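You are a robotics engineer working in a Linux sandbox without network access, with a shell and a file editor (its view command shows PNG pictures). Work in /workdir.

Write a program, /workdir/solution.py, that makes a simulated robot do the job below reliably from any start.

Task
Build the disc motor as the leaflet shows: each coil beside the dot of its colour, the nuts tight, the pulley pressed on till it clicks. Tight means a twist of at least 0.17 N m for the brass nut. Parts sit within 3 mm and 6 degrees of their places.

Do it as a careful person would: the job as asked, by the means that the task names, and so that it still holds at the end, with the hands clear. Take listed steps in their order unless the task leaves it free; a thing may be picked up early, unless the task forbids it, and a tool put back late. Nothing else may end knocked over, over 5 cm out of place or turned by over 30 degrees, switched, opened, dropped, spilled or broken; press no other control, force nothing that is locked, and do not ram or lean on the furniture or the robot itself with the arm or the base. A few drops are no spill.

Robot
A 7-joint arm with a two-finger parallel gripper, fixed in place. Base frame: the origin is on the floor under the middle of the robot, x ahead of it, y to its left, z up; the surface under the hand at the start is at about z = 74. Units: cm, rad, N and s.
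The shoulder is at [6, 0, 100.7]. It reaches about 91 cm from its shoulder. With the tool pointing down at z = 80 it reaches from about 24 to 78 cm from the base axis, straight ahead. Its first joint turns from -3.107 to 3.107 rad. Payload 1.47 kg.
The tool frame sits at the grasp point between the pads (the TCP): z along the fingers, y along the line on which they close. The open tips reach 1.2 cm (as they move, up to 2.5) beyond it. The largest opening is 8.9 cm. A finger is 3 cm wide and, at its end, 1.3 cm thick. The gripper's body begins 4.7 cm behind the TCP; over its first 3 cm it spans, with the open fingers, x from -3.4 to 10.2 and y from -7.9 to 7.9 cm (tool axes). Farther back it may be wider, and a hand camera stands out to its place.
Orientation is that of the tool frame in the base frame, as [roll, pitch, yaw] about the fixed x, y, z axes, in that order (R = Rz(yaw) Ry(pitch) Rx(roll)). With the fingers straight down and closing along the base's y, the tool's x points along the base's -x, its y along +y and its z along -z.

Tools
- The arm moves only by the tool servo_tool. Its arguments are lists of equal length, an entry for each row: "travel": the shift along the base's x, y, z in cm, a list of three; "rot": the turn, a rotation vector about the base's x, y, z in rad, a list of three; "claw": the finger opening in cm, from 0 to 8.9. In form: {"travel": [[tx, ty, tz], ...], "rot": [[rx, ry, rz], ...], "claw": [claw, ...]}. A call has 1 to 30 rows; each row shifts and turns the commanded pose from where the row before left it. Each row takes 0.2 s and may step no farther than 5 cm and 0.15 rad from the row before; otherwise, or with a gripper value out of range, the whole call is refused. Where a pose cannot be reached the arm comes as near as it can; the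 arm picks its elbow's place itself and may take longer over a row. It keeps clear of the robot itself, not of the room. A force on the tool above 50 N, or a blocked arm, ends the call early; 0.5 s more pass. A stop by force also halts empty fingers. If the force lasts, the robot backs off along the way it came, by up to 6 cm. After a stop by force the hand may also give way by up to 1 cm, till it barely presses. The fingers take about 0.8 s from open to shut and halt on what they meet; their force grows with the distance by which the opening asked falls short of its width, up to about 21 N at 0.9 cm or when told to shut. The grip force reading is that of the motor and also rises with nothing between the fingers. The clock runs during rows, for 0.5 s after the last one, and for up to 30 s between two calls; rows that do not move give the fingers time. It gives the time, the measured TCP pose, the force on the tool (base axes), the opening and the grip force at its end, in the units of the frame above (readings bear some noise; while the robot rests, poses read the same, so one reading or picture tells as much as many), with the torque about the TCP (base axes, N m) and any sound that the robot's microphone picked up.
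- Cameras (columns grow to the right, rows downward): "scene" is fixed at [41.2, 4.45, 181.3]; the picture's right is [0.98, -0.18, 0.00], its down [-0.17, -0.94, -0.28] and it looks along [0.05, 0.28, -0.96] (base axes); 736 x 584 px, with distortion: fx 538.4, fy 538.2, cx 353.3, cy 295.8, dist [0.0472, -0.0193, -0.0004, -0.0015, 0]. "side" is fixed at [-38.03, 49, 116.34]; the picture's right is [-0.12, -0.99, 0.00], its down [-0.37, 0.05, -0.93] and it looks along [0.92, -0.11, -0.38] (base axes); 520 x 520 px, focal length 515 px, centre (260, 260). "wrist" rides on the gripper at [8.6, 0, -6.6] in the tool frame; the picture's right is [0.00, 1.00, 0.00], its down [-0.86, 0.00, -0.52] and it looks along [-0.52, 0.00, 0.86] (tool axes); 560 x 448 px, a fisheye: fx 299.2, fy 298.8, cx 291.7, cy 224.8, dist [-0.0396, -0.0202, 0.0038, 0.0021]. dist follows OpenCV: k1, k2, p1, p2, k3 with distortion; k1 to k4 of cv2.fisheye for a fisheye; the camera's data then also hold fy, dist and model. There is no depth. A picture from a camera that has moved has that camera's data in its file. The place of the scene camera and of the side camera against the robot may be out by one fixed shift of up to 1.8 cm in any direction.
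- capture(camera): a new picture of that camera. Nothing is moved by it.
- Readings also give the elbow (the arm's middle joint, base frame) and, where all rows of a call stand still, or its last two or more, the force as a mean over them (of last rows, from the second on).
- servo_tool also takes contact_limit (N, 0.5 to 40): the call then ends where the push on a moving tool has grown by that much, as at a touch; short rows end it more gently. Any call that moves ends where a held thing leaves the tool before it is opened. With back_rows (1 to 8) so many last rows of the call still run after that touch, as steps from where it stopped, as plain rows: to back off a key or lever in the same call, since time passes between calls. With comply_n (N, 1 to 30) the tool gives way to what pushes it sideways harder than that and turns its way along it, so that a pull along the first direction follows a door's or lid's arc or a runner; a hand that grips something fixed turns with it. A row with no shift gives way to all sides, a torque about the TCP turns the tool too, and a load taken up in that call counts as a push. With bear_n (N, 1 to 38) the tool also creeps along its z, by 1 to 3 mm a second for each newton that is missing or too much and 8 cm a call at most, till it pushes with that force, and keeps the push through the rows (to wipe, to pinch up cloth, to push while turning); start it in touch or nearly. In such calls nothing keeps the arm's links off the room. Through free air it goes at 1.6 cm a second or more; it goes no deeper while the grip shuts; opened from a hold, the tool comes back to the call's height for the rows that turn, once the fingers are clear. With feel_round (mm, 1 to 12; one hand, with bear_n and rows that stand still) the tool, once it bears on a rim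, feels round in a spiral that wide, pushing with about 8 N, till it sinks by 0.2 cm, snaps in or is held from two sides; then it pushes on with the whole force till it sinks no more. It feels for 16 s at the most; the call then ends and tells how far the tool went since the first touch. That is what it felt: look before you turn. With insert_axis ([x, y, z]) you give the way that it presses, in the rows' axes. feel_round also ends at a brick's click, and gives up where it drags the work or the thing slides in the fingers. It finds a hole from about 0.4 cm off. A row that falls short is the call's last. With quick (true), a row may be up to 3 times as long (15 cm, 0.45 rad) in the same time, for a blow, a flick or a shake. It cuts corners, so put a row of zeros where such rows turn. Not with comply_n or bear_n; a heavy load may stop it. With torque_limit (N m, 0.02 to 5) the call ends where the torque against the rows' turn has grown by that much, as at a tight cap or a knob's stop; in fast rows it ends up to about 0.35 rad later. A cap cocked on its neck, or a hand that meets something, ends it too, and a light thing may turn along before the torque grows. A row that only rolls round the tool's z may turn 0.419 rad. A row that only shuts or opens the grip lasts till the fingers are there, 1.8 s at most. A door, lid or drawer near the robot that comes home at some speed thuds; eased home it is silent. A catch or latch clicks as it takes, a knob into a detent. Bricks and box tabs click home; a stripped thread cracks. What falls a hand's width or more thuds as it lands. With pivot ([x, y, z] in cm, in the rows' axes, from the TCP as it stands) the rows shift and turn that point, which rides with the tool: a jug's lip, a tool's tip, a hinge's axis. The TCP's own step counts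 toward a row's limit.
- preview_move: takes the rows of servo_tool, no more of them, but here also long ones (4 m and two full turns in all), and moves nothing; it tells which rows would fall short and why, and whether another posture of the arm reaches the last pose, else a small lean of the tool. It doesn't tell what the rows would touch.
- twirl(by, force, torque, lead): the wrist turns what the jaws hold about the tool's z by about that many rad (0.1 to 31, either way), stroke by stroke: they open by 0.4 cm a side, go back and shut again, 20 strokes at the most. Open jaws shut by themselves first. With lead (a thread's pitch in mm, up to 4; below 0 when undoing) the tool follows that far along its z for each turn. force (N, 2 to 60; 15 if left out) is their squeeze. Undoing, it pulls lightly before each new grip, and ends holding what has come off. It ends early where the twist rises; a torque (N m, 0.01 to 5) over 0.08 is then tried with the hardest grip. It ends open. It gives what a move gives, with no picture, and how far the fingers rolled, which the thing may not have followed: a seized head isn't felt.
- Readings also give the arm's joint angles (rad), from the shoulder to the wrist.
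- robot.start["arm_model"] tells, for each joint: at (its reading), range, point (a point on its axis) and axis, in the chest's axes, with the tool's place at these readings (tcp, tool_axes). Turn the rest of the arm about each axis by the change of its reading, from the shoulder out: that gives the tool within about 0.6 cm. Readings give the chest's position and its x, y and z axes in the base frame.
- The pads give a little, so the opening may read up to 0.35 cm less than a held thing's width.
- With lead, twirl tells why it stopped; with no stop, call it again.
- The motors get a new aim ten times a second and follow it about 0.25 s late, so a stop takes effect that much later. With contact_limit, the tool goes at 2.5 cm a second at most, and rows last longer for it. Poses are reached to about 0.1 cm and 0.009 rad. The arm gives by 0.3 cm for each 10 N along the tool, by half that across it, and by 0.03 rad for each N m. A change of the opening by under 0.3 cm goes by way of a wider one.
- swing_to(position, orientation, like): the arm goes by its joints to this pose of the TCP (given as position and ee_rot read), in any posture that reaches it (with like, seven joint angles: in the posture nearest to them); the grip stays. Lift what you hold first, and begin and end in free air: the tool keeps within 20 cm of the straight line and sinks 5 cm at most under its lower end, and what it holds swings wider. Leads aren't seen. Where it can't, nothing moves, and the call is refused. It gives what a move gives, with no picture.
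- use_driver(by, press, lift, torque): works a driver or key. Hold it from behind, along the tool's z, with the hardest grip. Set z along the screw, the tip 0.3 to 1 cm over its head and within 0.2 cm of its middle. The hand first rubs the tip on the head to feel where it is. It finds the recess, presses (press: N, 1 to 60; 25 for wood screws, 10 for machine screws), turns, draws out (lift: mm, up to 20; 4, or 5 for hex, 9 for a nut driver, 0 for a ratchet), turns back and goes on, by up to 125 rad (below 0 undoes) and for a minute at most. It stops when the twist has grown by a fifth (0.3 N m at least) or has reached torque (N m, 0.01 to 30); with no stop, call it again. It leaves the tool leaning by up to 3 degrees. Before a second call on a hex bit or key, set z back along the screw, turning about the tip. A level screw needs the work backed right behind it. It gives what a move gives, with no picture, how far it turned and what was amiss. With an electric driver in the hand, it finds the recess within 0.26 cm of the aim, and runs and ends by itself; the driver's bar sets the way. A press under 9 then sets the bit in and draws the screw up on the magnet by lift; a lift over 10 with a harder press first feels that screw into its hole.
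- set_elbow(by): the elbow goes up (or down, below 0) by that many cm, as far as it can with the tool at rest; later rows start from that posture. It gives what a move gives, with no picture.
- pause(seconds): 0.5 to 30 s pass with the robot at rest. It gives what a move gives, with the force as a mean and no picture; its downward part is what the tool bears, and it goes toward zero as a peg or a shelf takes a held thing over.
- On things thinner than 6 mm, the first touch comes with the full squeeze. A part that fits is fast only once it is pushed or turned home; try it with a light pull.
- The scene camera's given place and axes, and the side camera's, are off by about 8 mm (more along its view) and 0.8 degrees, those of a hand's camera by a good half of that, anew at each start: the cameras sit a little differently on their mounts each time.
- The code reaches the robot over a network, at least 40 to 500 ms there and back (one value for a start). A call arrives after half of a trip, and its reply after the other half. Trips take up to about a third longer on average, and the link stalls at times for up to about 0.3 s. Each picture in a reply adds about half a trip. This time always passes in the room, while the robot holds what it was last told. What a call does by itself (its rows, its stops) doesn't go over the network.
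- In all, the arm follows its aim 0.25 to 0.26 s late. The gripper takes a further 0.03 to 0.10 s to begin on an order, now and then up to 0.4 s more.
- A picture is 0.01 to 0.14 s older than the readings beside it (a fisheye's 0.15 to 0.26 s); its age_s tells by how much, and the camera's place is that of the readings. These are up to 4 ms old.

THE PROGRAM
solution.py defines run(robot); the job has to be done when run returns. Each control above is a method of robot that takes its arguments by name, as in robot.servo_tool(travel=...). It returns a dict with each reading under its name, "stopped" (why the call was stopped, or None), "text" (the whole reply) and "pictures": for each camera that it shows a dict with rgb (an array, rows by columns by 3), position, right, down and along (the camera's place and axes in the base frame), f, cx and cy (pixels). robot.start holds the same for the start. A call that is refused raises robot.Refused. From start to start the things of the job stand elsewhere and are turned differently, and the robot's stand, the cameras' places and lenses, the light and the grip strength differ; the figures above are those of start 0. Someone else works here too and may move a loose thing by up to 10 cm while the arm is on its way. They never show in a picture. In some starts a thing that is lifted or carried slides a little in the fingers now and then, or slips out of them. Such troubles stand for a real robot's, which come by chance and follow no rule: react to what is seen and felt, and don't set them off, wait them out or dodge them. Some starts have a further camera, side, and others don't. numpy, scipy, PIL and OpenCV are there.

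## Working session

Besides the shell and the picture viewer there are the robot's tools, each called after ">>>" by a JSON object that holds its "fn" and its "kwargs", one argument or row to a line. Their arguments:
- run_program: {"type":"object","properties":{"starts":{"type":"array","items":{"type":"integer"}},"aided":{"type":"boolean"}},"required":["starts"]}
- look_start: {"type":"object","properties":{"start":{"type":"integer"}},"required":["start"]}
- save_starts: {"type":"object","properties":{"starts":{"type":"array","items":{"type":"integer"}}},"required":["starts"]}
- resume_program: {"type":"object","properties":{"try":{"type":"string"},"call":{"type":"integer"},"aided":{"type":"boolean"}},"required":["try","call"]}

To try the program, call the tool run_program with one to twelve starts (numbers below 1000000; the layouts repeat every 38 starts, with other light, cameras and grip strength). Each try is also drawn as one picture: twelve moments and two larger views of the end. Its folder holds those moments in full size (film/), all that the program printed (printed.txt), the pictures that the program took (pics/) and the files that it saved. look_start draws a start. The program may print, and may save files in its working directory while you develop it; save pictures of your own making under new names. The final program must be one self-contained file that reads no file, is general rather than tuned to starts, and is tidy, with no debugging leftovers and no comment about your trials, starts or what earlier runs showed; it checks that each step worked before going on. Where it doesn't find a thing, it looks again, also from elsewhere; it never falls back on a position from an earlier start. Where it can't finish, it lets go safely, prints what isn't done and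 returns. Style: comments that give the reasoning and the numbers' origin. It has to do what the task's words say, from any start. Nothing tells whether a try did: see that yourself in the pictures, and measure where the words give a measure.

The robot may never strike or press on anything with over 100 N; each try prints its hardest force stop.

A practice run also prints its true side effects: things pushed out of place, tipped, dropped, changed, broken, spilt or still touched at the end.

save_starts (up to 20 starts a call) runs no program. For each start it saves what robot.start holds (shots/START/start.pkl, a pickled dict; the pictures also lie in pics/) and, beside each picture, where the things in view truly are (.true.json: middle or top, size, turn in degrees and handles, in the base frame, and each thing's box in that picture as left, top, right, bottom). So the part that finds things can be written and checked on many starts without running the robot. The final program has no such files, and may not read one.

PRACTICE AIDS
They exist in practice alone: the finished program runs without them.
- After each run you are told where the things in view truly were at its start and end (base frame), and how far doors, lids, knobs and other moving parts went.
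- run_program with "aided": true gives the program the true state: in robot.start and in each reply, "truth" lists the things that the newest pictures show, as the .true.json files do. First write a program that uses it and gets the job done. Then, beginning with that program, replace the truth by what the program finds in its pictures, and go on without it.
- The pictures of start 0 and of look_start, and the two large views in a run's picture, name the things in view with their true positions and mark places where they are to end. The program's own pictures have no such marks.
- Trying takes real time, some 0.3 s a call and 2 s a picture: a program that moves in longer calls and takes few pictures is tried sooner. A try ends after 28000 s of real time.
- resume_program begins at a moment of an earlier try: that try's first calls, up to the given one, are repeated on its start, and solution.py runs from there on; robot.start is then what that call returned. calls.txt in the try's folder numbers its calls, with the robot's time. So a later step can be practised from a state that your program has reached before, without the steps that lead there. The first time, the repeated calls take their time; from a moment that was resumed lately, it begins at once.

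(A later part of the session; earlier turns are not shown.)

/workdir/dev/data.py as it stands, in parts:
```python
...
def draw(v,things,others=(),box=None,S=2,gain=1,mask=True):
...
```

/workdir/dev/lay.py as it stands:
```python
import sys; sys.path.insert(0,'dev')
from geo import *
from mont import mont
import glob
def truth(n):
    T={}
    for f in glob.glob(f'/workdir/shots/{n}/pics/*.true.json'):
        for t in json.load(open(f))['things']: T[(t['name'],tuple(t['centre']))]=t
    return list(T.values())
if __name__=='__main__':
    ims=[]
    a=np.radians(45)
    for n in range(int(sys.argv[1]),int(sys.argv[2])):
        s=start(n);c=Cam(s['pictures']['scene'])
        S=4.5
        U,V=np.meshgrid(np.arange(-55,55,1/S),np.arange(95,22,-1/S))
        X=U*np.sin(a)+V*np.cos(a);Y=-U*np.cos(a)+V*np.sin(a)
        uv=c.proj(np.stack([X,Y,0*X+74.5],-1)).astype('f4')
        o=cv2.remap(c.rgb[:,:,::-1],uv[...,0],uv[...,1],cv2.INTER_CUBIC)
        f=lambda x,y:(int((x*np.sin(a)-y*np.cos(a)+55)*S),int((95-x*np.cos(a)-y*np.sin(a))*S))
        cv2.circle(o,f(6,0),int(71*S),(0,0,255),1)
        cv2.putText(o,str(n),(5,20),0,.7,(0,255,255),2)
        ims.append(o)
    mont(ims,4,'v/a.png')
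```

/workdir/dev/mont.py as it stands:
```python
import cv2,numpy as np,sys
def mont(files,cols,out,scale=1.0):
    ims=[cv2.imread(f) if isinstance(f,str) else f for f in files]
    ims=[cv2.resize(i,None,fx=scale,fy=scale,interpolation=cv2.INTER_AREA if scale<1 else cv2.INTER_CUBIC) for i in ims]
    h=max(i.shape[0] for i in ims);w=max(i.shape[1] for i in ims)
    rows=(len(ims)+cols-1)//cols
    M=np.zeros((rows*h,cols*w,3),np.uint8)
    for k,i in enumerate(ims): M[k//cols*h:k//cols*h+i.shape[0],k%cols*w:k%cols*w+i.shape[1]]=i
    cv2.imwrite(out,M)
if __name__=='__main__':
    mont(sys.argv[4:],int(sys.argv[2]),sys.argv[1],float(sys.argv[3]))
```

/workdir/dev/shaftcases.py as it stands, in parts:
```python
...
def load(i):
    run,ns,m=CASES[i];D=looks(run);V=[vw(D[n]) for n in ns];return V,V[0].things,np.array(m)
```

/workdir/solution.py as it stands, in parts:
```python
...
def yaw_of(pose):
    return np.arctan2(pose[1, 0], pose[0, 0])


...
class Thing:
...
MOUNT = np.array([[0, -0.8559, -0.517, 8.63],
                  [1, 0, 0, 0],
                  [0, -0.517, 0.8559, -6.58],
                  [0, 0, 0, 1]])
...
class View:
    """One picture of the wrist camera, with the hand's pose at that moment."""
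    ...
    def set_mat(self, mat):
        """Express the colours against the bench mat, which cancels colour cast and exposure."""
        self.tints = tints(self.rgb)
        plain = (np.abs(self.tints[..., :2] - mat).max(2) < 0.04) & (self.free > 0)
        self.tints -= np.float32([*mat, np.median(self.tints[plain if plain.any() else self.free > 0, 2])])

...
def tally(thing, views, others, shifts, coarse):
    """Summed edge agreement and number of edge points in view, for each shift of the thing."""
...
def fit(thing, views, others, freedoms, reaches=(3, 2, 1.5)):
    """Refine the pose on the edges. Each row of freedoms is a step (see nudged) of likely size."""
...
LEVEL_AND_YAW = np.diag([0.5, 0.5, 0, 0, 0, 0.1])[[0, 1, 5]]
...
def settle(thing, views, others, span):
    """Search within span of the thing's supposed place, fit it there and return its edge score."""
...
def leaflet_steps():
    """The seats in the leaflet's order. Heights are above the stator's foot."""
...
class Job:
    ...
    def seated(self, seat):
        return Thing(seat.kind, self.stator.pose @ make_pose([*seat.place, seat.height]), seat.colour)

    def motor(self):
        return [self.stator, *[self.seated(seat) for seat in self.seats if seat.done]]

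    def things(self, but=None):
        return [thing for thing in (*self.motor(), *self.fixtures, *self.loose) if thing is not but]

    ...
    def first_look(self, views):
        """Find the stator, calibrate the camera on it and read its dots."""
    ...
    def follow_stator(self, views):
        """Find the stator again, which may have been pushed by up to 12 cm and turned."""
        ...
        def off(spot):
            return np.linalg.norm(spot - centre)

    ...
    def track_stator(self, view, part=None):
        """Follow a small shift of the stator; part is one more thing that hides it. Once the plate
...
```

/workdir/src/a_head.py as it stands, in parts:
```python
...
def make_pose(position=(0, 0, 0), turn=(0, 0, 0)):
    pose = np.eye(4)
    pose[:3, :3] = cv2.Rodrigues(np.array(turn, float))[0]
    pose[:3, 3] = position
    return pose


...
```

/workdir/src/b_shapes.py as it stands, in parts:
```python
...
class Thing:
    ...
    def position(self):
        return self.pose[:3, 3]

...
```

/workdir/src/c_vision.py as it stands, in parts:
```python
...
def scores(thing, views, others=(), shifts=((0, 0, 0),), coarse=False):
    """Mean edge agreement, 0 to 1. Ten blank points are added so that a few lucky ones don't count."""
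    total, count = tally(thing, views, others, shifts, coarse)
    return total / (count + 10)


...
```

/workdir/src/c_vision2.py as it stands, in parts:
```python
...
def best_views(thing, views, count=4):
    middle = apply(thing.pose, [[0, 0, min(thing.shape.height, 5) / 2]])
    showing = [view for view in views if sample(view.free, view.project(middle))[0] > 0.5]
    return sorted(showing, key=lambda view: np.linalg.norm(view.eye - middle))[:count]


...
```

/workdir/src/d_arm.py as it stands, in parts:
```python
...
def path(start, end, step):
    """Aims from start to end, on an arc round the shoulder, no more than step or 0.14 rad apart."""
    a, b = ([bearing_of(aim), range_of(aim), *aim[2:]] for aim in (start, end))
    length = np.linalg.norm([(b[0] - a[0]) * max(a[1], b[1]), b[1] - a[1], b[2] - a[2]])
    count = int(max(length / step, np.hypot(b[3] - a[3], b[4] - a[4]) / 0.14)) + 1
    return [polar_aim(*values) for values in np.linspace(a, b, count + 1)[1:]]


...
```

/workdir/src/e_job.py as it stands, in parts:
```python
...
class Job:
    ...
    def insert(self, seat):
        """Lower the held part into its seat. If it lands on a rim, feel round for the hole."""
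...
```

View /workdir/v/a.png

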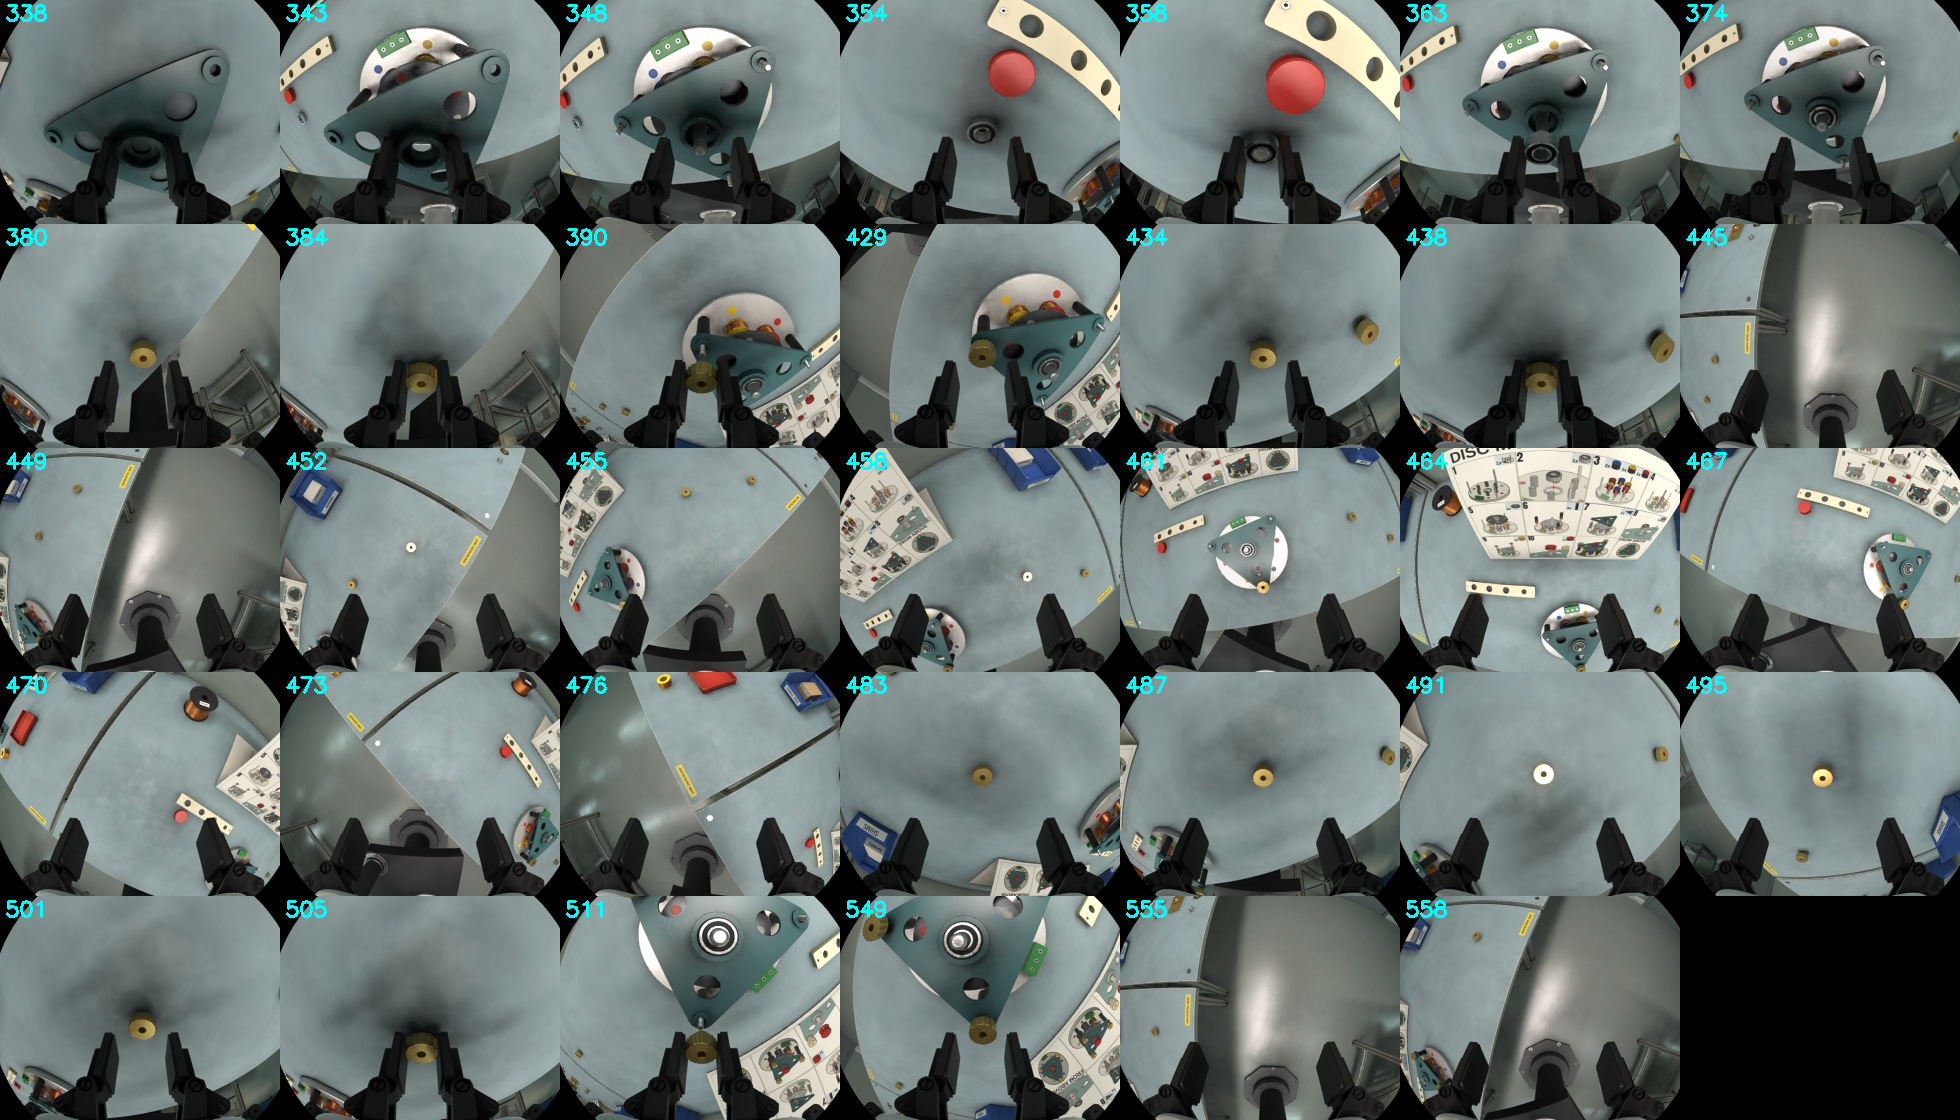

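```bash
cd /workdir && cat runs/028_start294/pics/549_wrist.json; echo; cat dev/data.py | head -60; sed -n 330,560p solution.py
```

```text
{"position": [40.82, 28.35, 94.22], "right": [0.2767, 0.961, 0.0024], "down": [0.8227, -0.2382, 0.5162], "along": [0.4967, -0.1408, -0.8565], "f": 299.2, "cx": 291.7, "cy": 224.8, "fy": 298.8, "dist": [-0.0396, -0.0202, 0.0038, 0.0021], "model": "fisheye", "age_s": 0.187}
import sys,glob,pickle,json,time
sys.path.insert(0,'/workdir/dev')
for f in sorted(glob.glob('/workdir/src/*.py')): exec(compile(open(f).read(),f,'exec'))
from mont import mont
from lay import truth
np.set_printoptions(precision=3,suppress=True,linewidth=200)
KIND={'stator plate':'stator','ball bearing':'bearing','motor shaft':'shaft','rotor disc':'rotor','spacer sleeve':'sleeve','bearing plate':'plate','brass nut':'nut'}
def kind(n): return 'coil' if 'coil' in n else 'pulley' if 'pulley' in n else KIND.get(n,n)
def load9(s,run='009'):
    D=pickle.load(open(f'/workdir/runs/{run}_start{s}/shots.pkl','rb'));F=sorted(glob.glob(f'/workdir/runs/{run}_start{s}/pics/*_wrist.png'))[1:]
    b=[]
    for d in D:
        p=d['pic'];Rt=np.array([p['right'],p['down'],p['along']]).T@MOUNT[:3,:3].T;d['t2']=np.array(p['position'])-Rt@MOUNT[:3,3];b.append(d['t2']-d['tcp'])
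    b=np.mean(b,0);V=[]
    for d,f in zip(D,F):
        p=dict(d['pic'],rgb=cv2.imread(f)[:,:,::-1]);v=View(p,d['t2']-b,d['gap'],MOUNT);v.tag=d['tag'];v.raw=p['rgb'];V.append(v)
    return V
def true_things(s):
    return [Thing(kind(t['name']),make_pose([*t['centre'][:2],t['foot_top_z'][0]],[0,0,np.radians(t['yaw'])]),t['name'].split()[0]) for t in truth(s) if kind(t['name']) in SHAPES]
def draw(v,things,others=(),box=None,S=2,gain=1,mask=True):
    im=np.clip(v.raw[:,:,::-1]*float(gain),0,255).astype('u1');im=cv2.resize(im,None,fx=S,fy=S,interpolation=cv2.INTER_CUBIC)
    if mask:
        cs,_=cv2.findContours(cv2.resize(v.free.astype('u1'),None,fx=S,fy=S,interpolation=0),cv2.RETR_LIST,cv2.CHAIN_APPROX_SIMPLE);cv2.drawContours(im,cs,-1,(255,0,255),1)
    for t in things:
        P,N=v.edges(t,others)
        for u in (v.project(apply(t.pose,P))+.5)*S-.5: cv2.circle(im,(int(u[0]*16),int(u[1]*16)),12,(0,255,0),-1,cv2.LINE_AA,4)
    if box is not None:
        c=v.project(apply(things[0].pose,[0,0,things[0].shape.height/2]))*S
        im=cv2.getRectSubPix(im,(int(box*S),int(box*S)),(float(round(c[0])),float(round(c[1]))))
    return im
def calibrated(s):
    V=load9(s);m,p=pickle.load(open('/workdir/dev/cal9.pkl','rb'))[s]
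    for v in V: v.set_mount(m)
    T=true_things(s)
    for t in T:
        if t.kind=='stator': t.pose=p
        else: t.pose[2,3]+=p[2,3]-74
        if t.kind=='plate':
            vs=[v for v in V if v.tag=='bearing plate'];p0=t.pose.copy();best=[]
            for a in (0,60):
                t.pose=nudged(p0,np.array([0,0,0,0,0,np.radians(a)]));best.append((slide(t,vs,(),3,.2),a,t.pose))
            t.pose=max(best,key=lambda b:b[0])[2];fit(t,vs,(),LEVEL_AND_YAW)
    return V,T
def closest(V,t,n=1): return sorted([v for v in V if sample(v.free,v.project(t.position[None]+[0,0,1]))[0]>.9],key=lambda v:np.linalg.norm(v.eye-t.position)*(1+np.linalg.norm(v.project(t.position)-[290,224])/400))[:n]
def looks(run):
    """list of look records of a debug run, with .view built lazily"""
    D=[];f=open(f'/workdir/runs/{run}/looks.pkl','rb')
    while True:
        try: D.append(pickle.load(f))
        except Exception: break
    F=sorted(glob.glob(f'/workdir/runs/{run}/pics/*_wrist.png') or glob.glob(f'/workdir/keep/{run}/*_wrist.png'),key=lambda p:int(p.split('/')[-1].split('_')[0]))[1:]
    for d,fn in zip(D,F): d['file']=fn
    return [None]+D
def vw(d,mount=None,mat=None):
    rgb=cv2.imread(d['file'])[:,:,::-1];v=View(dict(d['pic'],rgb=rgb),d['tcp'],d['gap'],d['mount'] if mount is None else mount);v.raw=rgb
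    mat=d['mat'] if mat is None else mat
    if mat is not None: v.set_mat(mat)
    v.things=[Thing(k,p,c) for k,p,c in d['things']]
    v.held=d['held'] and Thing(d['held'][0],v.hand@d['held'][1],d['held'][2])
    return v
            cv2.fillConvexPoly(free, cv2.convexHull(np.rint(outline).astype(np.int32)), 0)
        return cv2.erode(free, np.ones((5, 5), np.uint8)).astype(np.float32)

    def _ridges(self):
        """Edge direction at twice its angle, of length near 1 on the crest of a clear edge."""
        light = cv2.GaussianBlur(np.log(self.rgb + 30), (0, 0), 0.6)
        gx, gy = (cv2.Scharr(light, -1, *d) / 32 for d in ((1, 0), (0, 1)))
        xx, yy, xy = (gx * gx).mean(2), (gy * gy).mean(2), (gx * gy).mean(2)
        crest = cv2.dilate(xx + yy, np.ones((3, 3), np.uint8))
        return np.dstack([xx - yy, 2 * xy]) / (crest + 0.015 ** 2)[..., None]

    def edges(self, thing, others=()):
        """The thing's edge points that nothing known hides (own frame), and their normals here."""
        eye = thing.local(self.eye)
        points, tangents = thing.shape.edges(eye)
        shown = ~thing.shape.hides(points, eye)
        world = apply(thing.pose, points)
        for other in others:
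            if other is not thing and other.kind != 'leaflet' and apart(other, thing) < 10:
                shown &= ~other.shape.hides(other.local(world), other.local(self.eye))
        points, tangents = points[shown], tangents[shown]
        along = (self.project(apply(thing.pose, points + 0.01 * tangents))
                 - self.project(apply(thing.pose, points)))
        along /= np.linalg.norm(along, axis=1, keepdims=True) + 1e-12
        return points, along[:, ::-1] * [1, -1]

    def snap_to_edges(self, pixels, normals, reach):
        """The nearest good edge along each normal, to a fraction of a pixel, and its weight."""
        steps = np.arange(-reach - 1, reach + 1.01, 0.25)
        line = pixels[:, None] + steps[:, None] * normals[:, None]
        profile = sample(self.rgb, line)
        slope = np.linalg.norm(profile[:, 6:] - profile[:, :-6], axis=2)
        steps, left, middle, right = steps[4:-4], slope[:, :-2], slope[:, 1:-1], slope[:, 2:]
        merit = np.sqrt(middle) * np.exp(-(steps / reach) ** 2) * (middle >= np.maximum(left, right))
        best = np.arange(len(pixels)), merit.argmax(1)
        shift = 0.125 * (left - right)[best] / np.minimum((left - 2 * middle + right)[best], -1e-6)
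        found = pixels + normals * (steps[best[1]] + np.clip(shift, -0.25, 0.25))[:, None]
        weight = np.clip(2 * agreement(sample(self.ridges, found), normals) - 0.4, 0, 1)
        return found, weight * (sample(self.free, found) > 0.99) * (merit[best] > 0)


def tally(thing, views, others, shifts, coarse):
    """Summed edge agreement and number of edge points in view, for each shift of the thing."""
    shifts = np.asarray(shifts, float)
    total, count = np.zeros((2, len(shifts)))
    for view in views:
        points, normals = view.edges(thing, others)
        if len(points):
            pixels = view.project(apply(thing.pose, points) + shifts[:, None])
            free = sample(view.free, pixels)
            total += (agreement(sample(view.haze if coarse else view.ridges, pixels), normals) * free).sum(1)
            count += free.sum(1)
    return total, count


def scores(thing, views, others=(), shifts=((0, 0, 0),), coarse=False):
    """Mean edge agreement, 0 to 1. Ten blank points are added so that a few lucky ones don't count."""
    total, count = tally(thing, views, others, shifts, coarse)
    return total / (count + 10)


def evidence(thing, views, others, shifts=((0, 0, 0),), coarse=False):
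    """Agreement beyond chance. Unlike the mean it grows with each further edge that is explained."""
    total, count = tally(thing, views, others, shifts, coarse)
    return total - (0.08 if coarse else 0.2) * count


def lattice(*axes):
    return np.stack(np.meshgrid(*axes), -1).reshape(-1, len(axes))


def slide(thing, views, others, span, step):
    """Move the thing to its best place on a level grid."""
    axis = np.arange(-span, span + step / 2, step)
    shifts = lattice(axis, axis, [0])
    result = scores(thing, views, others, shifts, coarse=True)
    thing.pose = make_pose(shifts[result.argmax()]) @ thing.pose
    return result.max()


def spin(thing, views, others, turns):
    """Turn the thing about the vertical by the best of these angles."""
    poses = [nudged(thing.pose, [0, 0, 0, 0, 0, turn]) for turn in turns]
    result = [scores(Thing(thing.kind, pose), views, others, coarse=True)[0] for pose in poses]
    thing.pose = poses[int(np.argmax(result))]
    return max(result)


def match_edges(thing, view, others, reach):
    points, normals = view.edges(thing, others)
    if not len(points):
        return points, normals, normals, np.zeros(0)
    return (points, normals,
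            *view.snap_to_edges(view.project(apply(thing.pose, points)), normals, reach))


def fit(thing, views, others, freedoms, reaches=(3, 2, 1.5)):
    """Refine the pose on the edges. Each row of freedoms is a step (see nudged) of likely size."""
    freedoms, start = np.asarray(freedoms, float), thing.pose
    amounts = np.zeros(len(freedoms))
    for reach in reaches:
        matches = [(view, *match_edges(thing, view, others, reach)) for view in views]

        def misfit(amounts):
            pose = nudged(start, amounts @ freedoms)
            return np.concatenate([0.4 * amounts] + [
                weight * ((view.project(apply(pose, points)) - found) * normals).sum(1)
                for view, points, normals, found, weight in matches])

        amounts = least_squares(misfit, amounts, loss='cauchy', f_scale=0.3 * reach, max_nfev=12).x
        thing.pose = nudged(start, amounts @ freedoms)
    return scores(thing, views, others)[0]


LEVEL = np.diag([0.5, 0.5, 0, 0, 0, 0])[:2]
LEVEL_AND_YAW = np.diag([0.5, 0.5, 0, 0, 0, 0.1])[[0, 1, 5]]
ANY_WAY = np.diag([0.5, 0.5, 0.5, 0.2, 0.2, 0.2])


def calibrate(stator, views):
    """The camera's true mount, fitted together with the stator's pose on views from all round."""
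    copies = [Thing('stator', stator.pose) for _ in views]
    for copy, view in zip(copies, views):
        slide(copy, [view], (), 2.0, 0.2)
        fit(copy, [view], (), np.diag([0.5, 0.5, 0.5, 0.02, 0.02, 0.05]), (6, 4, 3, 2))
    start, x = stator.pose, np.zeros(10)
    likely = np.array([0.5, 0.5, 0.5, 0.012, 0.012, 0.012, 2, 2, 1, 0.1])

    def unpack(x):
        x = x * likely
        return MOUNT @ make_pose(x[:3], x[3:6]), nudged(start, [*x[6:9], 0, 0, x[9]])

    for reach in (1.5, 2, 1.5, 1.5):
        matches = [(view, *match_edges(copy, view, (), reach)) for copy, view in zip(copies, views)]

        def misfit(x):
            mount, pose = unpack(x)
            return np.concatenate([0.4 * x] + [
                weight * ((view.project(apply(pose, points), view.hand @ mount) - found) * normals).sum(1)
                for view, points, normals, found, weight in matches])

        x = least_squares(misfit, least_squares(misfit, x).x, loss='cauchy', f_scale=0.4).x
        mount, stator.pose = unpack(x)
        for copy, view in zip(copies, views):
            copy.pose = stator.pose
            view.set_mount(mount)
    return mount


# Spans of redness, blueness and brightness against the mat. Neutral grey has a redness near 0.11.
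TONES = {
    'red': ((0.45, 9), (-0.4, 0.15), (-9, 9)),
    'yellow': ((-0.05, 0.5), (-9, -0.25), (-9, 9)),
    'blue': ((-9, 0.2), (0.17, 9), (-9, 9)),
    'copper': ((0.35, 9), (-9, -0.2), (-9, 9)),
    'green': ((-9, -0.05), (-9, -0.15), (-9, 9)),
    'brass': ((0.08, 0.5), (-9, -0.25), (-9, 9)),
    'bright brass': ((0.07, 0.45), (-0.8, 0), (-0.5, 9)),  # its top can glare almost white
    'grey': ((0.045, 0.25), (-0.13, 0.08), (-9, 9)),
    'black': ((-0.15, 0.3), (-0.2, 0.2), (-9, -0.4)),
    'teal': ((-0.6, -0.07), (-0.12, 0.12), (-9, 9)),
    'cream': ((0.08, 0.35), (-0.4, -0.06), (-0.2, 9)),
    'paper': ((0.07, 0.3), (-0.25, 0.02), (-0.1, 9)),
    'mat': ((-0.05, 0.05), (-0.05, 0.05), (-0.7, 9)),
}
COLOURS = ('red', 'yellow', 'blue')

# kind: tone and height of its broadest face, grid for the search, turn after which it looks alike
FACES = {
    'stator': ('grey', DECK, 0.6, 0), 'rack': ('cream', 1.15, 0.5, TAU / 2),
    'leaflet': ('paper', 2.5, 1.0, TAU), 'plate': ('teal', 0.4, 0.6, TAU / 3),
    'rotor': ('grey', 0.7, 0.5, 0), 'coil': (None, 2.4, 0.25, 0), 'pulley': ('red', 1.6, 0.25, 0),
    'nut': ('bright brass', 1.95, 0.25, 0), 'bearing': ('grey', 1.2, 0.25, 0),
    'sleeve': ('black', 5.2, 0.2, 0), 'shaft': ('grey', 8.2, 0.2, 0),
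}
# Edge scores that count as the real thing: about two thirds of what each gives in a clear view.
CONVINCING = {'stator': 0.3, 'rack': 0.4, 'leaflet': 0.3, 'plate': 0.22, 'rotor': 0.35, 'coil': 0.45,
              'pulley': 0.35, 'nut': 0.36, 'bearing': 0.27, 'sleeve': 0.33, 'shaft': 0.18}


def mat_tint(views):
    """The mat fills much of the views and is less red than floor, paper and metal."""
    values = np.vstack([tints(view.rgb[::4, ::4])[view.free[::4, ::4] > 0] for view in views])
    values = values[values[:, 2] > np.median(values[:, 2]) - 0.3, :2]
    mat = np.median(values[values[:, 0] < np.percentile(values[:, 0], 35)], 0)
    for _ in range(3):
        mat = np.median(values[np.abs(values - mat).max(1) < 0.04], 0)
    return mat


def share_of(images, views, points, doubt=0.02):
    """For each point, the mean of the views' images where they show it. Steep views count most;
    doubt is the weight of one more view that shows nothing."""
    total, weights = 0.0, doubt
    for image, view in zip(images, views):
        pixels = view.project(points)
        steepness = (view.eye - points)[..., 2] / np.linalg.norm(view.eye - points, axis=-1)
        weight = sample(view.free, pixels) * steepness ** 3
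        total, weights = total + weight * sample(image, pixels), weights + weight
    return (total / weights).astype(np.float32)


def tone_share(tone, views, points):
    return share_of([view.has_tone([tone]) for view in views], views, points)


def patch(thing, centre, radius, z):
    """Points on a small level circle of the thing."""
    return apply(thing.pose, np.array([[centre[0] + x, centre[1] + y, z]
                                       for x, y in around(radius, range(0, 360, 30))]))


def best_views(thing, views, count=4):
    middle = apply(thing.pose, [[0, 0, min(thing.shape.height, 5) / 2]])
    showing = [view for view in views if sample(view.free, view.project(middle))[0] > 0.5]
    return sorted(showing, key=lambda view: np.linalg.norm(view.eye - middle))[:count]


def blobs(kind, tone, views, centre, span, count):
    """Likely poses near centre: where the kind's outline is filled by its tone, and the rim isn't."""
    _, height, step, period = FACES[kind]
    shape = SHAPES[kind]

    def grid(half):
        axis = np.arange(-int(half / step), int(half / step) + 1) * step
        return np.stack(np.meshgrid(axis, axis, [0]), -1)[:, :, 0]

    places, near = grid(span) + centre, grid(shape.radius + 2)
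    heights = (0.4, height / 2, height) if kind == 'sleeve' else (height,)
    share = np.prod([tone_share(tone, views, places + z * UP) for z in heights], 0)
    turns = np.arange(0, period, 1.5 / shape.radius) if period else [0]
```

```bash
cd /workdir && grep -n "def still_there" -A14 solution.py; grep -n "def best_views" -A10 solution.py;  grep -n "CONVINCING =" -A4 solution.py; grep -n "def find_stator" -A32 solution.py; nproc; free -g
```

```text
628:def still_there(thing, views, others):
629-    seen = Thing(thing.kind, thing.pose)
630-    score = settle(seen, best_views(seen, views), others, 0.4)
631-    return score > CONVINCING[thing.kind] and np.linalg.norm(seen.position - thing.position) < 0.35
632-
633-
634-def overlaps(thing, others):
635-    """Whether the thing's middle lies within something else; only the shaft belongs in the rack."""
636-    for other in others:
637-        if other is not thing and (thing.kind, other.kind) != ('shaft', 'rack'):
638-            x, y, r = other.shape.solids[:, :3].T
639-            middle = other.local(thing.position)
640-            if (np.hypot(middle[0] - x, middle[1] - y) < r + 0.5).any():
641-                return True
642-    return False
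542:def best_views(thing, views, count=4):
543-    middle = apply(thing.pose, [[0, 0, min(thing.shape.height, 5) / 2]])
544-    showing = [view for view in views if sample(view.free, view.project(middle))[0] > 0.5]
545-    return sorted(showing, key=lambda view: np.linalg.norm(view.eye - middle))[:count]
546-
547-
548-def blobs(kind, tone, views, centre, span, count):
549-    """Likely poses near centre: where the kind's outline is filled by its tone, and the rim isn't."""
550-    _, height, step, period = FACES[kind]
551-    shape = SHAPES[kind]
552-
506:CONVINCING = {'stator': 0.3, 'rack': 0.4, 'leaflet': 0.3, 'plate': 0.22, 'rotor': 0.35, 'coil': 0.45,
507-              'pulley': 0.35, 'nut': 0.36, 'bearing': 0.27, 'sleeve': 0.33, 'shaft': 0.18}
508-
509-
510-def mat_tint(views):
588:def find_stator(views, table):
589-    """The stator, roughly: a grey disc, turned so that its green terminal block is in place."""
590-    found = []
591-    for pose in blobs('stator', 'grey', views, table * UP, 100, 4):
592-        stator = Thing('stator', pose)
593-        turns = np.arange(0, TAU, 0.05)
594-        block = np.array([[x, y, 2.8] for x in np.linspace(-2, 2, 9) for y in (-7.4, -8.0, -8.6)])
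595-        points = np.array([apply(nudged(pose, [0, 0, 0, 0, 0, turn]), block) for turn in turns])
596-        green = tone_share('green', views, points).mean(1)
597-        stator.pose = nudged(pose, [0, 0, 0, 0, 0, np.angle((green ** 3 * np.exp(1j * turns)).sum())])
598-        showing = best_views(stator, views, 1)
599-        if showing:
600-            slide(stator, showing, (), 2.5, 0.25)
601-            spin(stator, showing, (), np.linspace(-0.3, 0.3, 21))
602-            score = settle(stator, showing, (), 1.0)
603-            found.append((score + green.max(), stator))
604-    return max(found, key=lambda f: f[0])[1] if found else None
605-
606-
607-def find(kind, colour, views, centre, others):
608-    """The things of this kind that stand within 80 cm of centre, apart from the others; best first."""
609-    poses = blobs(kind, colour or FACES[kind][0], views, centre, 80, 40)
610-    if kind == 'shaft':  # its sides mirror the mat, so its holes in the rack are tried as well
611-        poses += [make_pose(apply(rack.pose, [x, 0, 0.1])) for rack in others if rack.kind == 'rack'
612-                  for x in RACK_HOLES]
613-    candidates = []
614-    for pose in poses:
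615-        thing = Thing(kind, pose, colour)
616-        showing, surroundings = best_views(thing, views), patch(thing, (0, 0), thing.shape.radius + 3, 0)
617-        on_mat = showing and tone_share('mat', showing, surroundings).mean() > 0.15
618-        if on_mat and np.hypot(*thing.position[:2]) < 105 and not overlaps(thing, others):
619-            thing.score = settle(thing, showing, others, 3 * FACES[kind][2])
620-            candidates.append(thing)
2
               total        used        free      shared  buff/cache   available
Mem:               3           0           2           0           1           3
Swap:              0           0           0
```

```bash
cd /workdir && grep -n "def settle" -A10 solution.py && cat > dev/off.py <<'E'
"""offline replay of final-build runs, from pics/*.json alone"""
exec(open('/workdir/dev/data.py').read())
def log(*a): pass
def nums(run): return sorted(int(p.split('/')[-1].split('_')[0]) for p in glob.glob(f'/workdir/runs/{run}/pics/*_wrist.png'))
def raw(run,n,gap,mount=MOUNT,mat=None):
    p=json.load(open(f'/workdir/runs/{run}/pics/{n:03d}_wrist.json'));p['rgb']=cv2.imread(f'/workdir/runs/{run}/pics/{n:03d}_wrist.png')[:,:,::-1]
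    Rt=np.array([p['right'],p['down'],p['along']]).T@MOUNT[:3,:3].T
    v=View(p,np.array(p['position'])-Rt@MOUNT[:3,3],gap,mount);v.raw=p['rgb']
    if mat is not None: v.set_mat(mat)
    return v
class FA: pass
def begin(run):
    N=nums(run)[1:];views=[raw(run,n,8.86) for n in N[:11]]
    job=Job.__new__(Job);job.seats=leaflet_steps();job.fixtures=[];job.loose=[];job.held=None;a=job.arm=FA();job.stator=None
    a.swing=lambda *x:0
    def look_from(aims): return [raw(run,n,8.86,MOUNT,a.mat) for n in N[11:17]]
    a.look_from=look_from
    job.first_look(views)
    job.V=lambda n,gap:raw(run,n,gap,a.mount,a.mat)
    return job
def st(job): return np.r_[job.stator.position,np.degrees(yaw_of(job.stator.pose))].round(2)
E
cat > dev/t20.py <<'E'
exec(open('/workdir/dev/off.py').read())
run='028_start294';job=begin(run);print(st(job))
for s in job.seats[:14]: s.done=True
for s in job.seats: print(s.name,s.done,end='; ')
print()
job.seats[14].done=False
ims=[]
def tr(n,gap,part=None):
    v=job.V(n,gap)
    for g in [t for t in job.motor() if t.kind in('stator','plate')]:
        for search in (0,1):
            seen=Thing(g.kind,g.pose);others=[t for t in (*job.things(),part) if t and t.kind!=g.kind]
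            sc=settle(seen,[v],others,1.5) if search else fit(seen,[v],others,LEVEL_AND_YAW)
            print('  ',n,g.kind,search,round(sc,2),tally(seen,[v],others,[[0,0,0]],False)[1].round(),(seen.position-g.position).round(2),np.degrees(yaw_of(seen.pose)-yaw_of(g.pose)).round(1))
    print(n,job.track_stator(v,part),st(job));ims.append(draw(v,[job.stator,job.seated(job.seats[12])],job.things(),S=1))
job.seats[13].done=False
tr(348,4.7);tr(363,2.8);job.seats[13].done=True;tr(374,4.5);tr(390,2.45);tr(429,3.75,job.seated(job.seats[14]));job.seats[14].done=True
job.follow_stator([job.V(n,8.86) for n in range(445,477) if n in nums(run)]);print('followed',st(job))
tr(511,2.45);tr(549,3.75,job.seated(job.seats[15]))
for s in job.seats[14:17]: print(job.seated(s).position)
mont(ims,4,'v/a.png')
E
python3 dev/t20.py
```

```text
579:def settle(thing, views, others, span):
580-    """Search within span of the thing's supposed place, fit it there and return its edge score."""
581-    turned = thing.shape.radius > 8
582-    slide(thing, views, others, span, max(0.1, span / 8))
583-    if turned:
584-        spin(thing, views, others, np.linspace(-1.2, 1.2, 13) / thing.shape.radius)
585-    return fit(thing, views, others, LEVEL_AND_YAW if turned else LEVEL)
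586-
587-
588-def find_stator(views, table):
589-    """The stator, roughly: a grey disc, turned so that its green terminal block is in place."""
[ 41.36  26.97  73.99 146.32]
lower bearing True; coil True; coil True; coil True; coil True; coil True; coil True; shaft True; rotor True; sleeve True; sleeve True; sleeve True; bearing plate True; upper bearing True; nut False; nut False; nut False; pulley False; 
   348 stator 0 0.53 [134.] [-0.02  0.01  0.  ] 0.1
   348 stator 1 0.53 [134.] [-0.02  0.01  0.  ] 0.1
   348 plate 0 0.44 [418.] [0.1  0.01 0.  ] -0.1
   348 plate 1 0.44 [419.] [0.11 0.01 0.  ] -0.0
348 True [ 41.34  26.98  73.99 146.39]
   363 stator 0 0.5 [123.] [-0.02 -0.01  0.  ] -0.1
   363 stator 1 0.5 [123.] [-0.02 -0.01  0.  ] -0.1
   363 plate 0 0.36 [400.] [ 0.12 -0.02  0.  ] 0.0
   363 plate 1 0.36 [400.] [ 0.12 -0.02  0.  ] 0.0
363 True [ 41.33  26.97  73.99 146.32]
   374 stator 0 0.47 [148.] [ 0.01 -0.01  0.  ] 0.0
   374 stator 1 0.47 [148.] [ 0.01 -0.01  0.  ] 0.0
   374 plate 0 0.43 [456.] [0.12 0.04 0.  ] 0.0
   374 plate 1 0.43 [458.] [0.13 0.04 0.  ] 0.1
374 True [ 41.34  26.96  73.99 146.37]
   390 stator 0 0.53 [137.] [0.03 0.03 0.  ] 0.1
   390 stator 1 0.53 [137.] [0.03 0.03 0.  ] 0.1
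   390 plate 0 0.36 [312.] [0.09 0.09 0.  ] -0.1
   390 plate 1 0.36 [312.] [0.09 0.09 0.  ] -0.1
390 True [ 41.38  26.99  73.99 146.51]
   429 stator 0 0.56 [106.] [ 0.   -0.01  0.  ] -0.2
   429 stator 1 0.56 [106.] [ 0.   -0.01  0.  ] -0.2
   429 plate 0 0.44 [392.] [0.08 0.06 0.  ] 0.0
   429 plate 1 0.44 [392.] [0.08 0.06 0.  ] 0.0
429 True [ 41.38  26.98  73.99 146.28]
followed [ 41.35  26.99  73.99 146.28]
   511 stator 0 0.35 [74.] [-0.06 -0.02  0.  ] -0.2
   511 stator 1 0.35 [74.] [-0.06 -0.02  0.  ] -0.2
   511 plate 0 0.35 [343.] [0.04 0.01 0.  ] 0.1
   511 plate 1 0.35 [343.] [0.04 0.01 0.  ] 0.1
511 True [ 41.29  26.97  73.99 146.1 ]
   549 stator 0 0.34 [36.] [ 0.09 -0.2   0.  ] -2.9
   549 stator 1 0.34 [47.] [ 0.04 -0.2   0.  ] 5.9
   549 plate 0 0.34 [304.] [ 0.13 -0.13  0.  ] -0.6
   549 plate 1 0.38 [302.] [ 0.17 -0.21  0.  ] -1.2
549 True [ 41.38  26.76  73.99 143.24]
[36.587 20.353 81.688]
[49.32  25.82  81.688]
[38.219 34.113 81.688]
```

```bash
cd /workdir && python3 - <<'E'
import sys,glob,cv2
sys.path.insert(0,'dev')
from mont import mont
F=sorted(glob.glob('runs/028_start283/pics/*_wrist.png'),key=lambda p:int(p.split('/')[-1].split('_')[0]))
N=[int(p.split('/')[-1].split('_')[0]) for p in F]
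sel=[p for p,n in zip(F,N) if 335<=n]
print([n for n in N if n>330])
ims=[]
for p in sel[:63]:
    im=cv2.resize(cv2.imread(p),(220,176));cv2.putText(im,p.split('/')[-1][:3],(5,20),0,0.7,(255,255,0),2);ims.append(im)
mont(ims,9,'v/a.png')
E
cat > dev/t21.py <<'E'
exec(open('/workdir/dev/off.py').read())
run='028_start294';job=begin(run)
for s in job.seats[:15]: s.done=True
N=nums(run);good=job.stator.pose.copy()
job.stator.pose=make_pose([41.38,26.76,73.99],[0,0,np.radians(143.24)]);bad=job.stator.pose.copy()
for a in (555,593,630,667):
    views=[job.V(n,8.86) for n in N[N.index(a):][:11]]
    for p in (bad,):
        job.stator.pose=p.copy()
        for g in [t for t in job.motor() if t.kind in('stator','plate')]:
            seen=Thing(g.kind,g.pose);others=[t for t in job.motor() if t.kind!=g.kind];bv=best_views(seen,views)
            sc=settle(seen,bv,others,0.6)
            print(a,g.kind,len(bv),round(sc,2),tally(seen,bv,others,[[0,0,0]],False)[1].round(),seen.position.round(2),np.degrees(yaw_of(seen.pose)).round(1),[scores(seen,[v],others)[0].round(2) for v in bv])
        try: job.follow_stator(views)
        except Trouble as e: print(e)
        print(st(job))
E
python3 dev/t21.py
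```

```text
[334, 338, 343, 348, 354, 358, 365, 376, 382, 386, 392, 426, 431, 435, 441, 484, 490, 493, 496, 499, 502, 506, 509, 512, 515, 518, 521, 527, 531, 536, 540, 545, 549, 561, 567, 570, 573, 576, 579, 582, 586, 589, 592, 595, 598, 604, 608, 612, 616, 622, 626, 637, 642, 647, 651, 659, 663, 670, 707, 712, 716, 720, 725]
555 stator 4 0.47 [544.] [41.38 26.81 73.99] 144.7 [0.45, 0.42, 0.51, 0.41]
555 plate 4 0.38 [1589.] [41.49 26.86 80.99] 144.6 [0.3, 0.4, 0.41, 0.39]
[ 41.38  26.81  73.99 144.65]
593 stator 4 0.44 [517.] [41.38 26.83 73.99] 144.7 [0.43, 0.38, 0.43, 0.46]
593 plate 4 0.38 [1557.] [41.5  26.87 80.99] 144.7 [0.31, 0.4, 0.39, 0.39]
[ 41.38  26.83  73.99 144.69]
630 stator 4 0.46 [546.] [41.39 26.81 73.99] 144.6 [0.44, 0.44, 0.5, 0.4]
630 plate 4 0.39 [1586.] [41.46 26.85 80.99] 144.7 [0.34, 0.39, 0.41, 0.4]
[ 41.39  26.81  73.99 144.59]
667 stator 4 0.45 [548.] [41.37 26.81 73.99] 144.7 [0.48, 0.47, 0.37, 0.36]
667 plate 4 0.38 [1760.] [41.46 26.87 80.99] 144.8 [0.35, 0.37, 0.4, 0.38]
[ 41.37  26.81  73.99 144.73]
```

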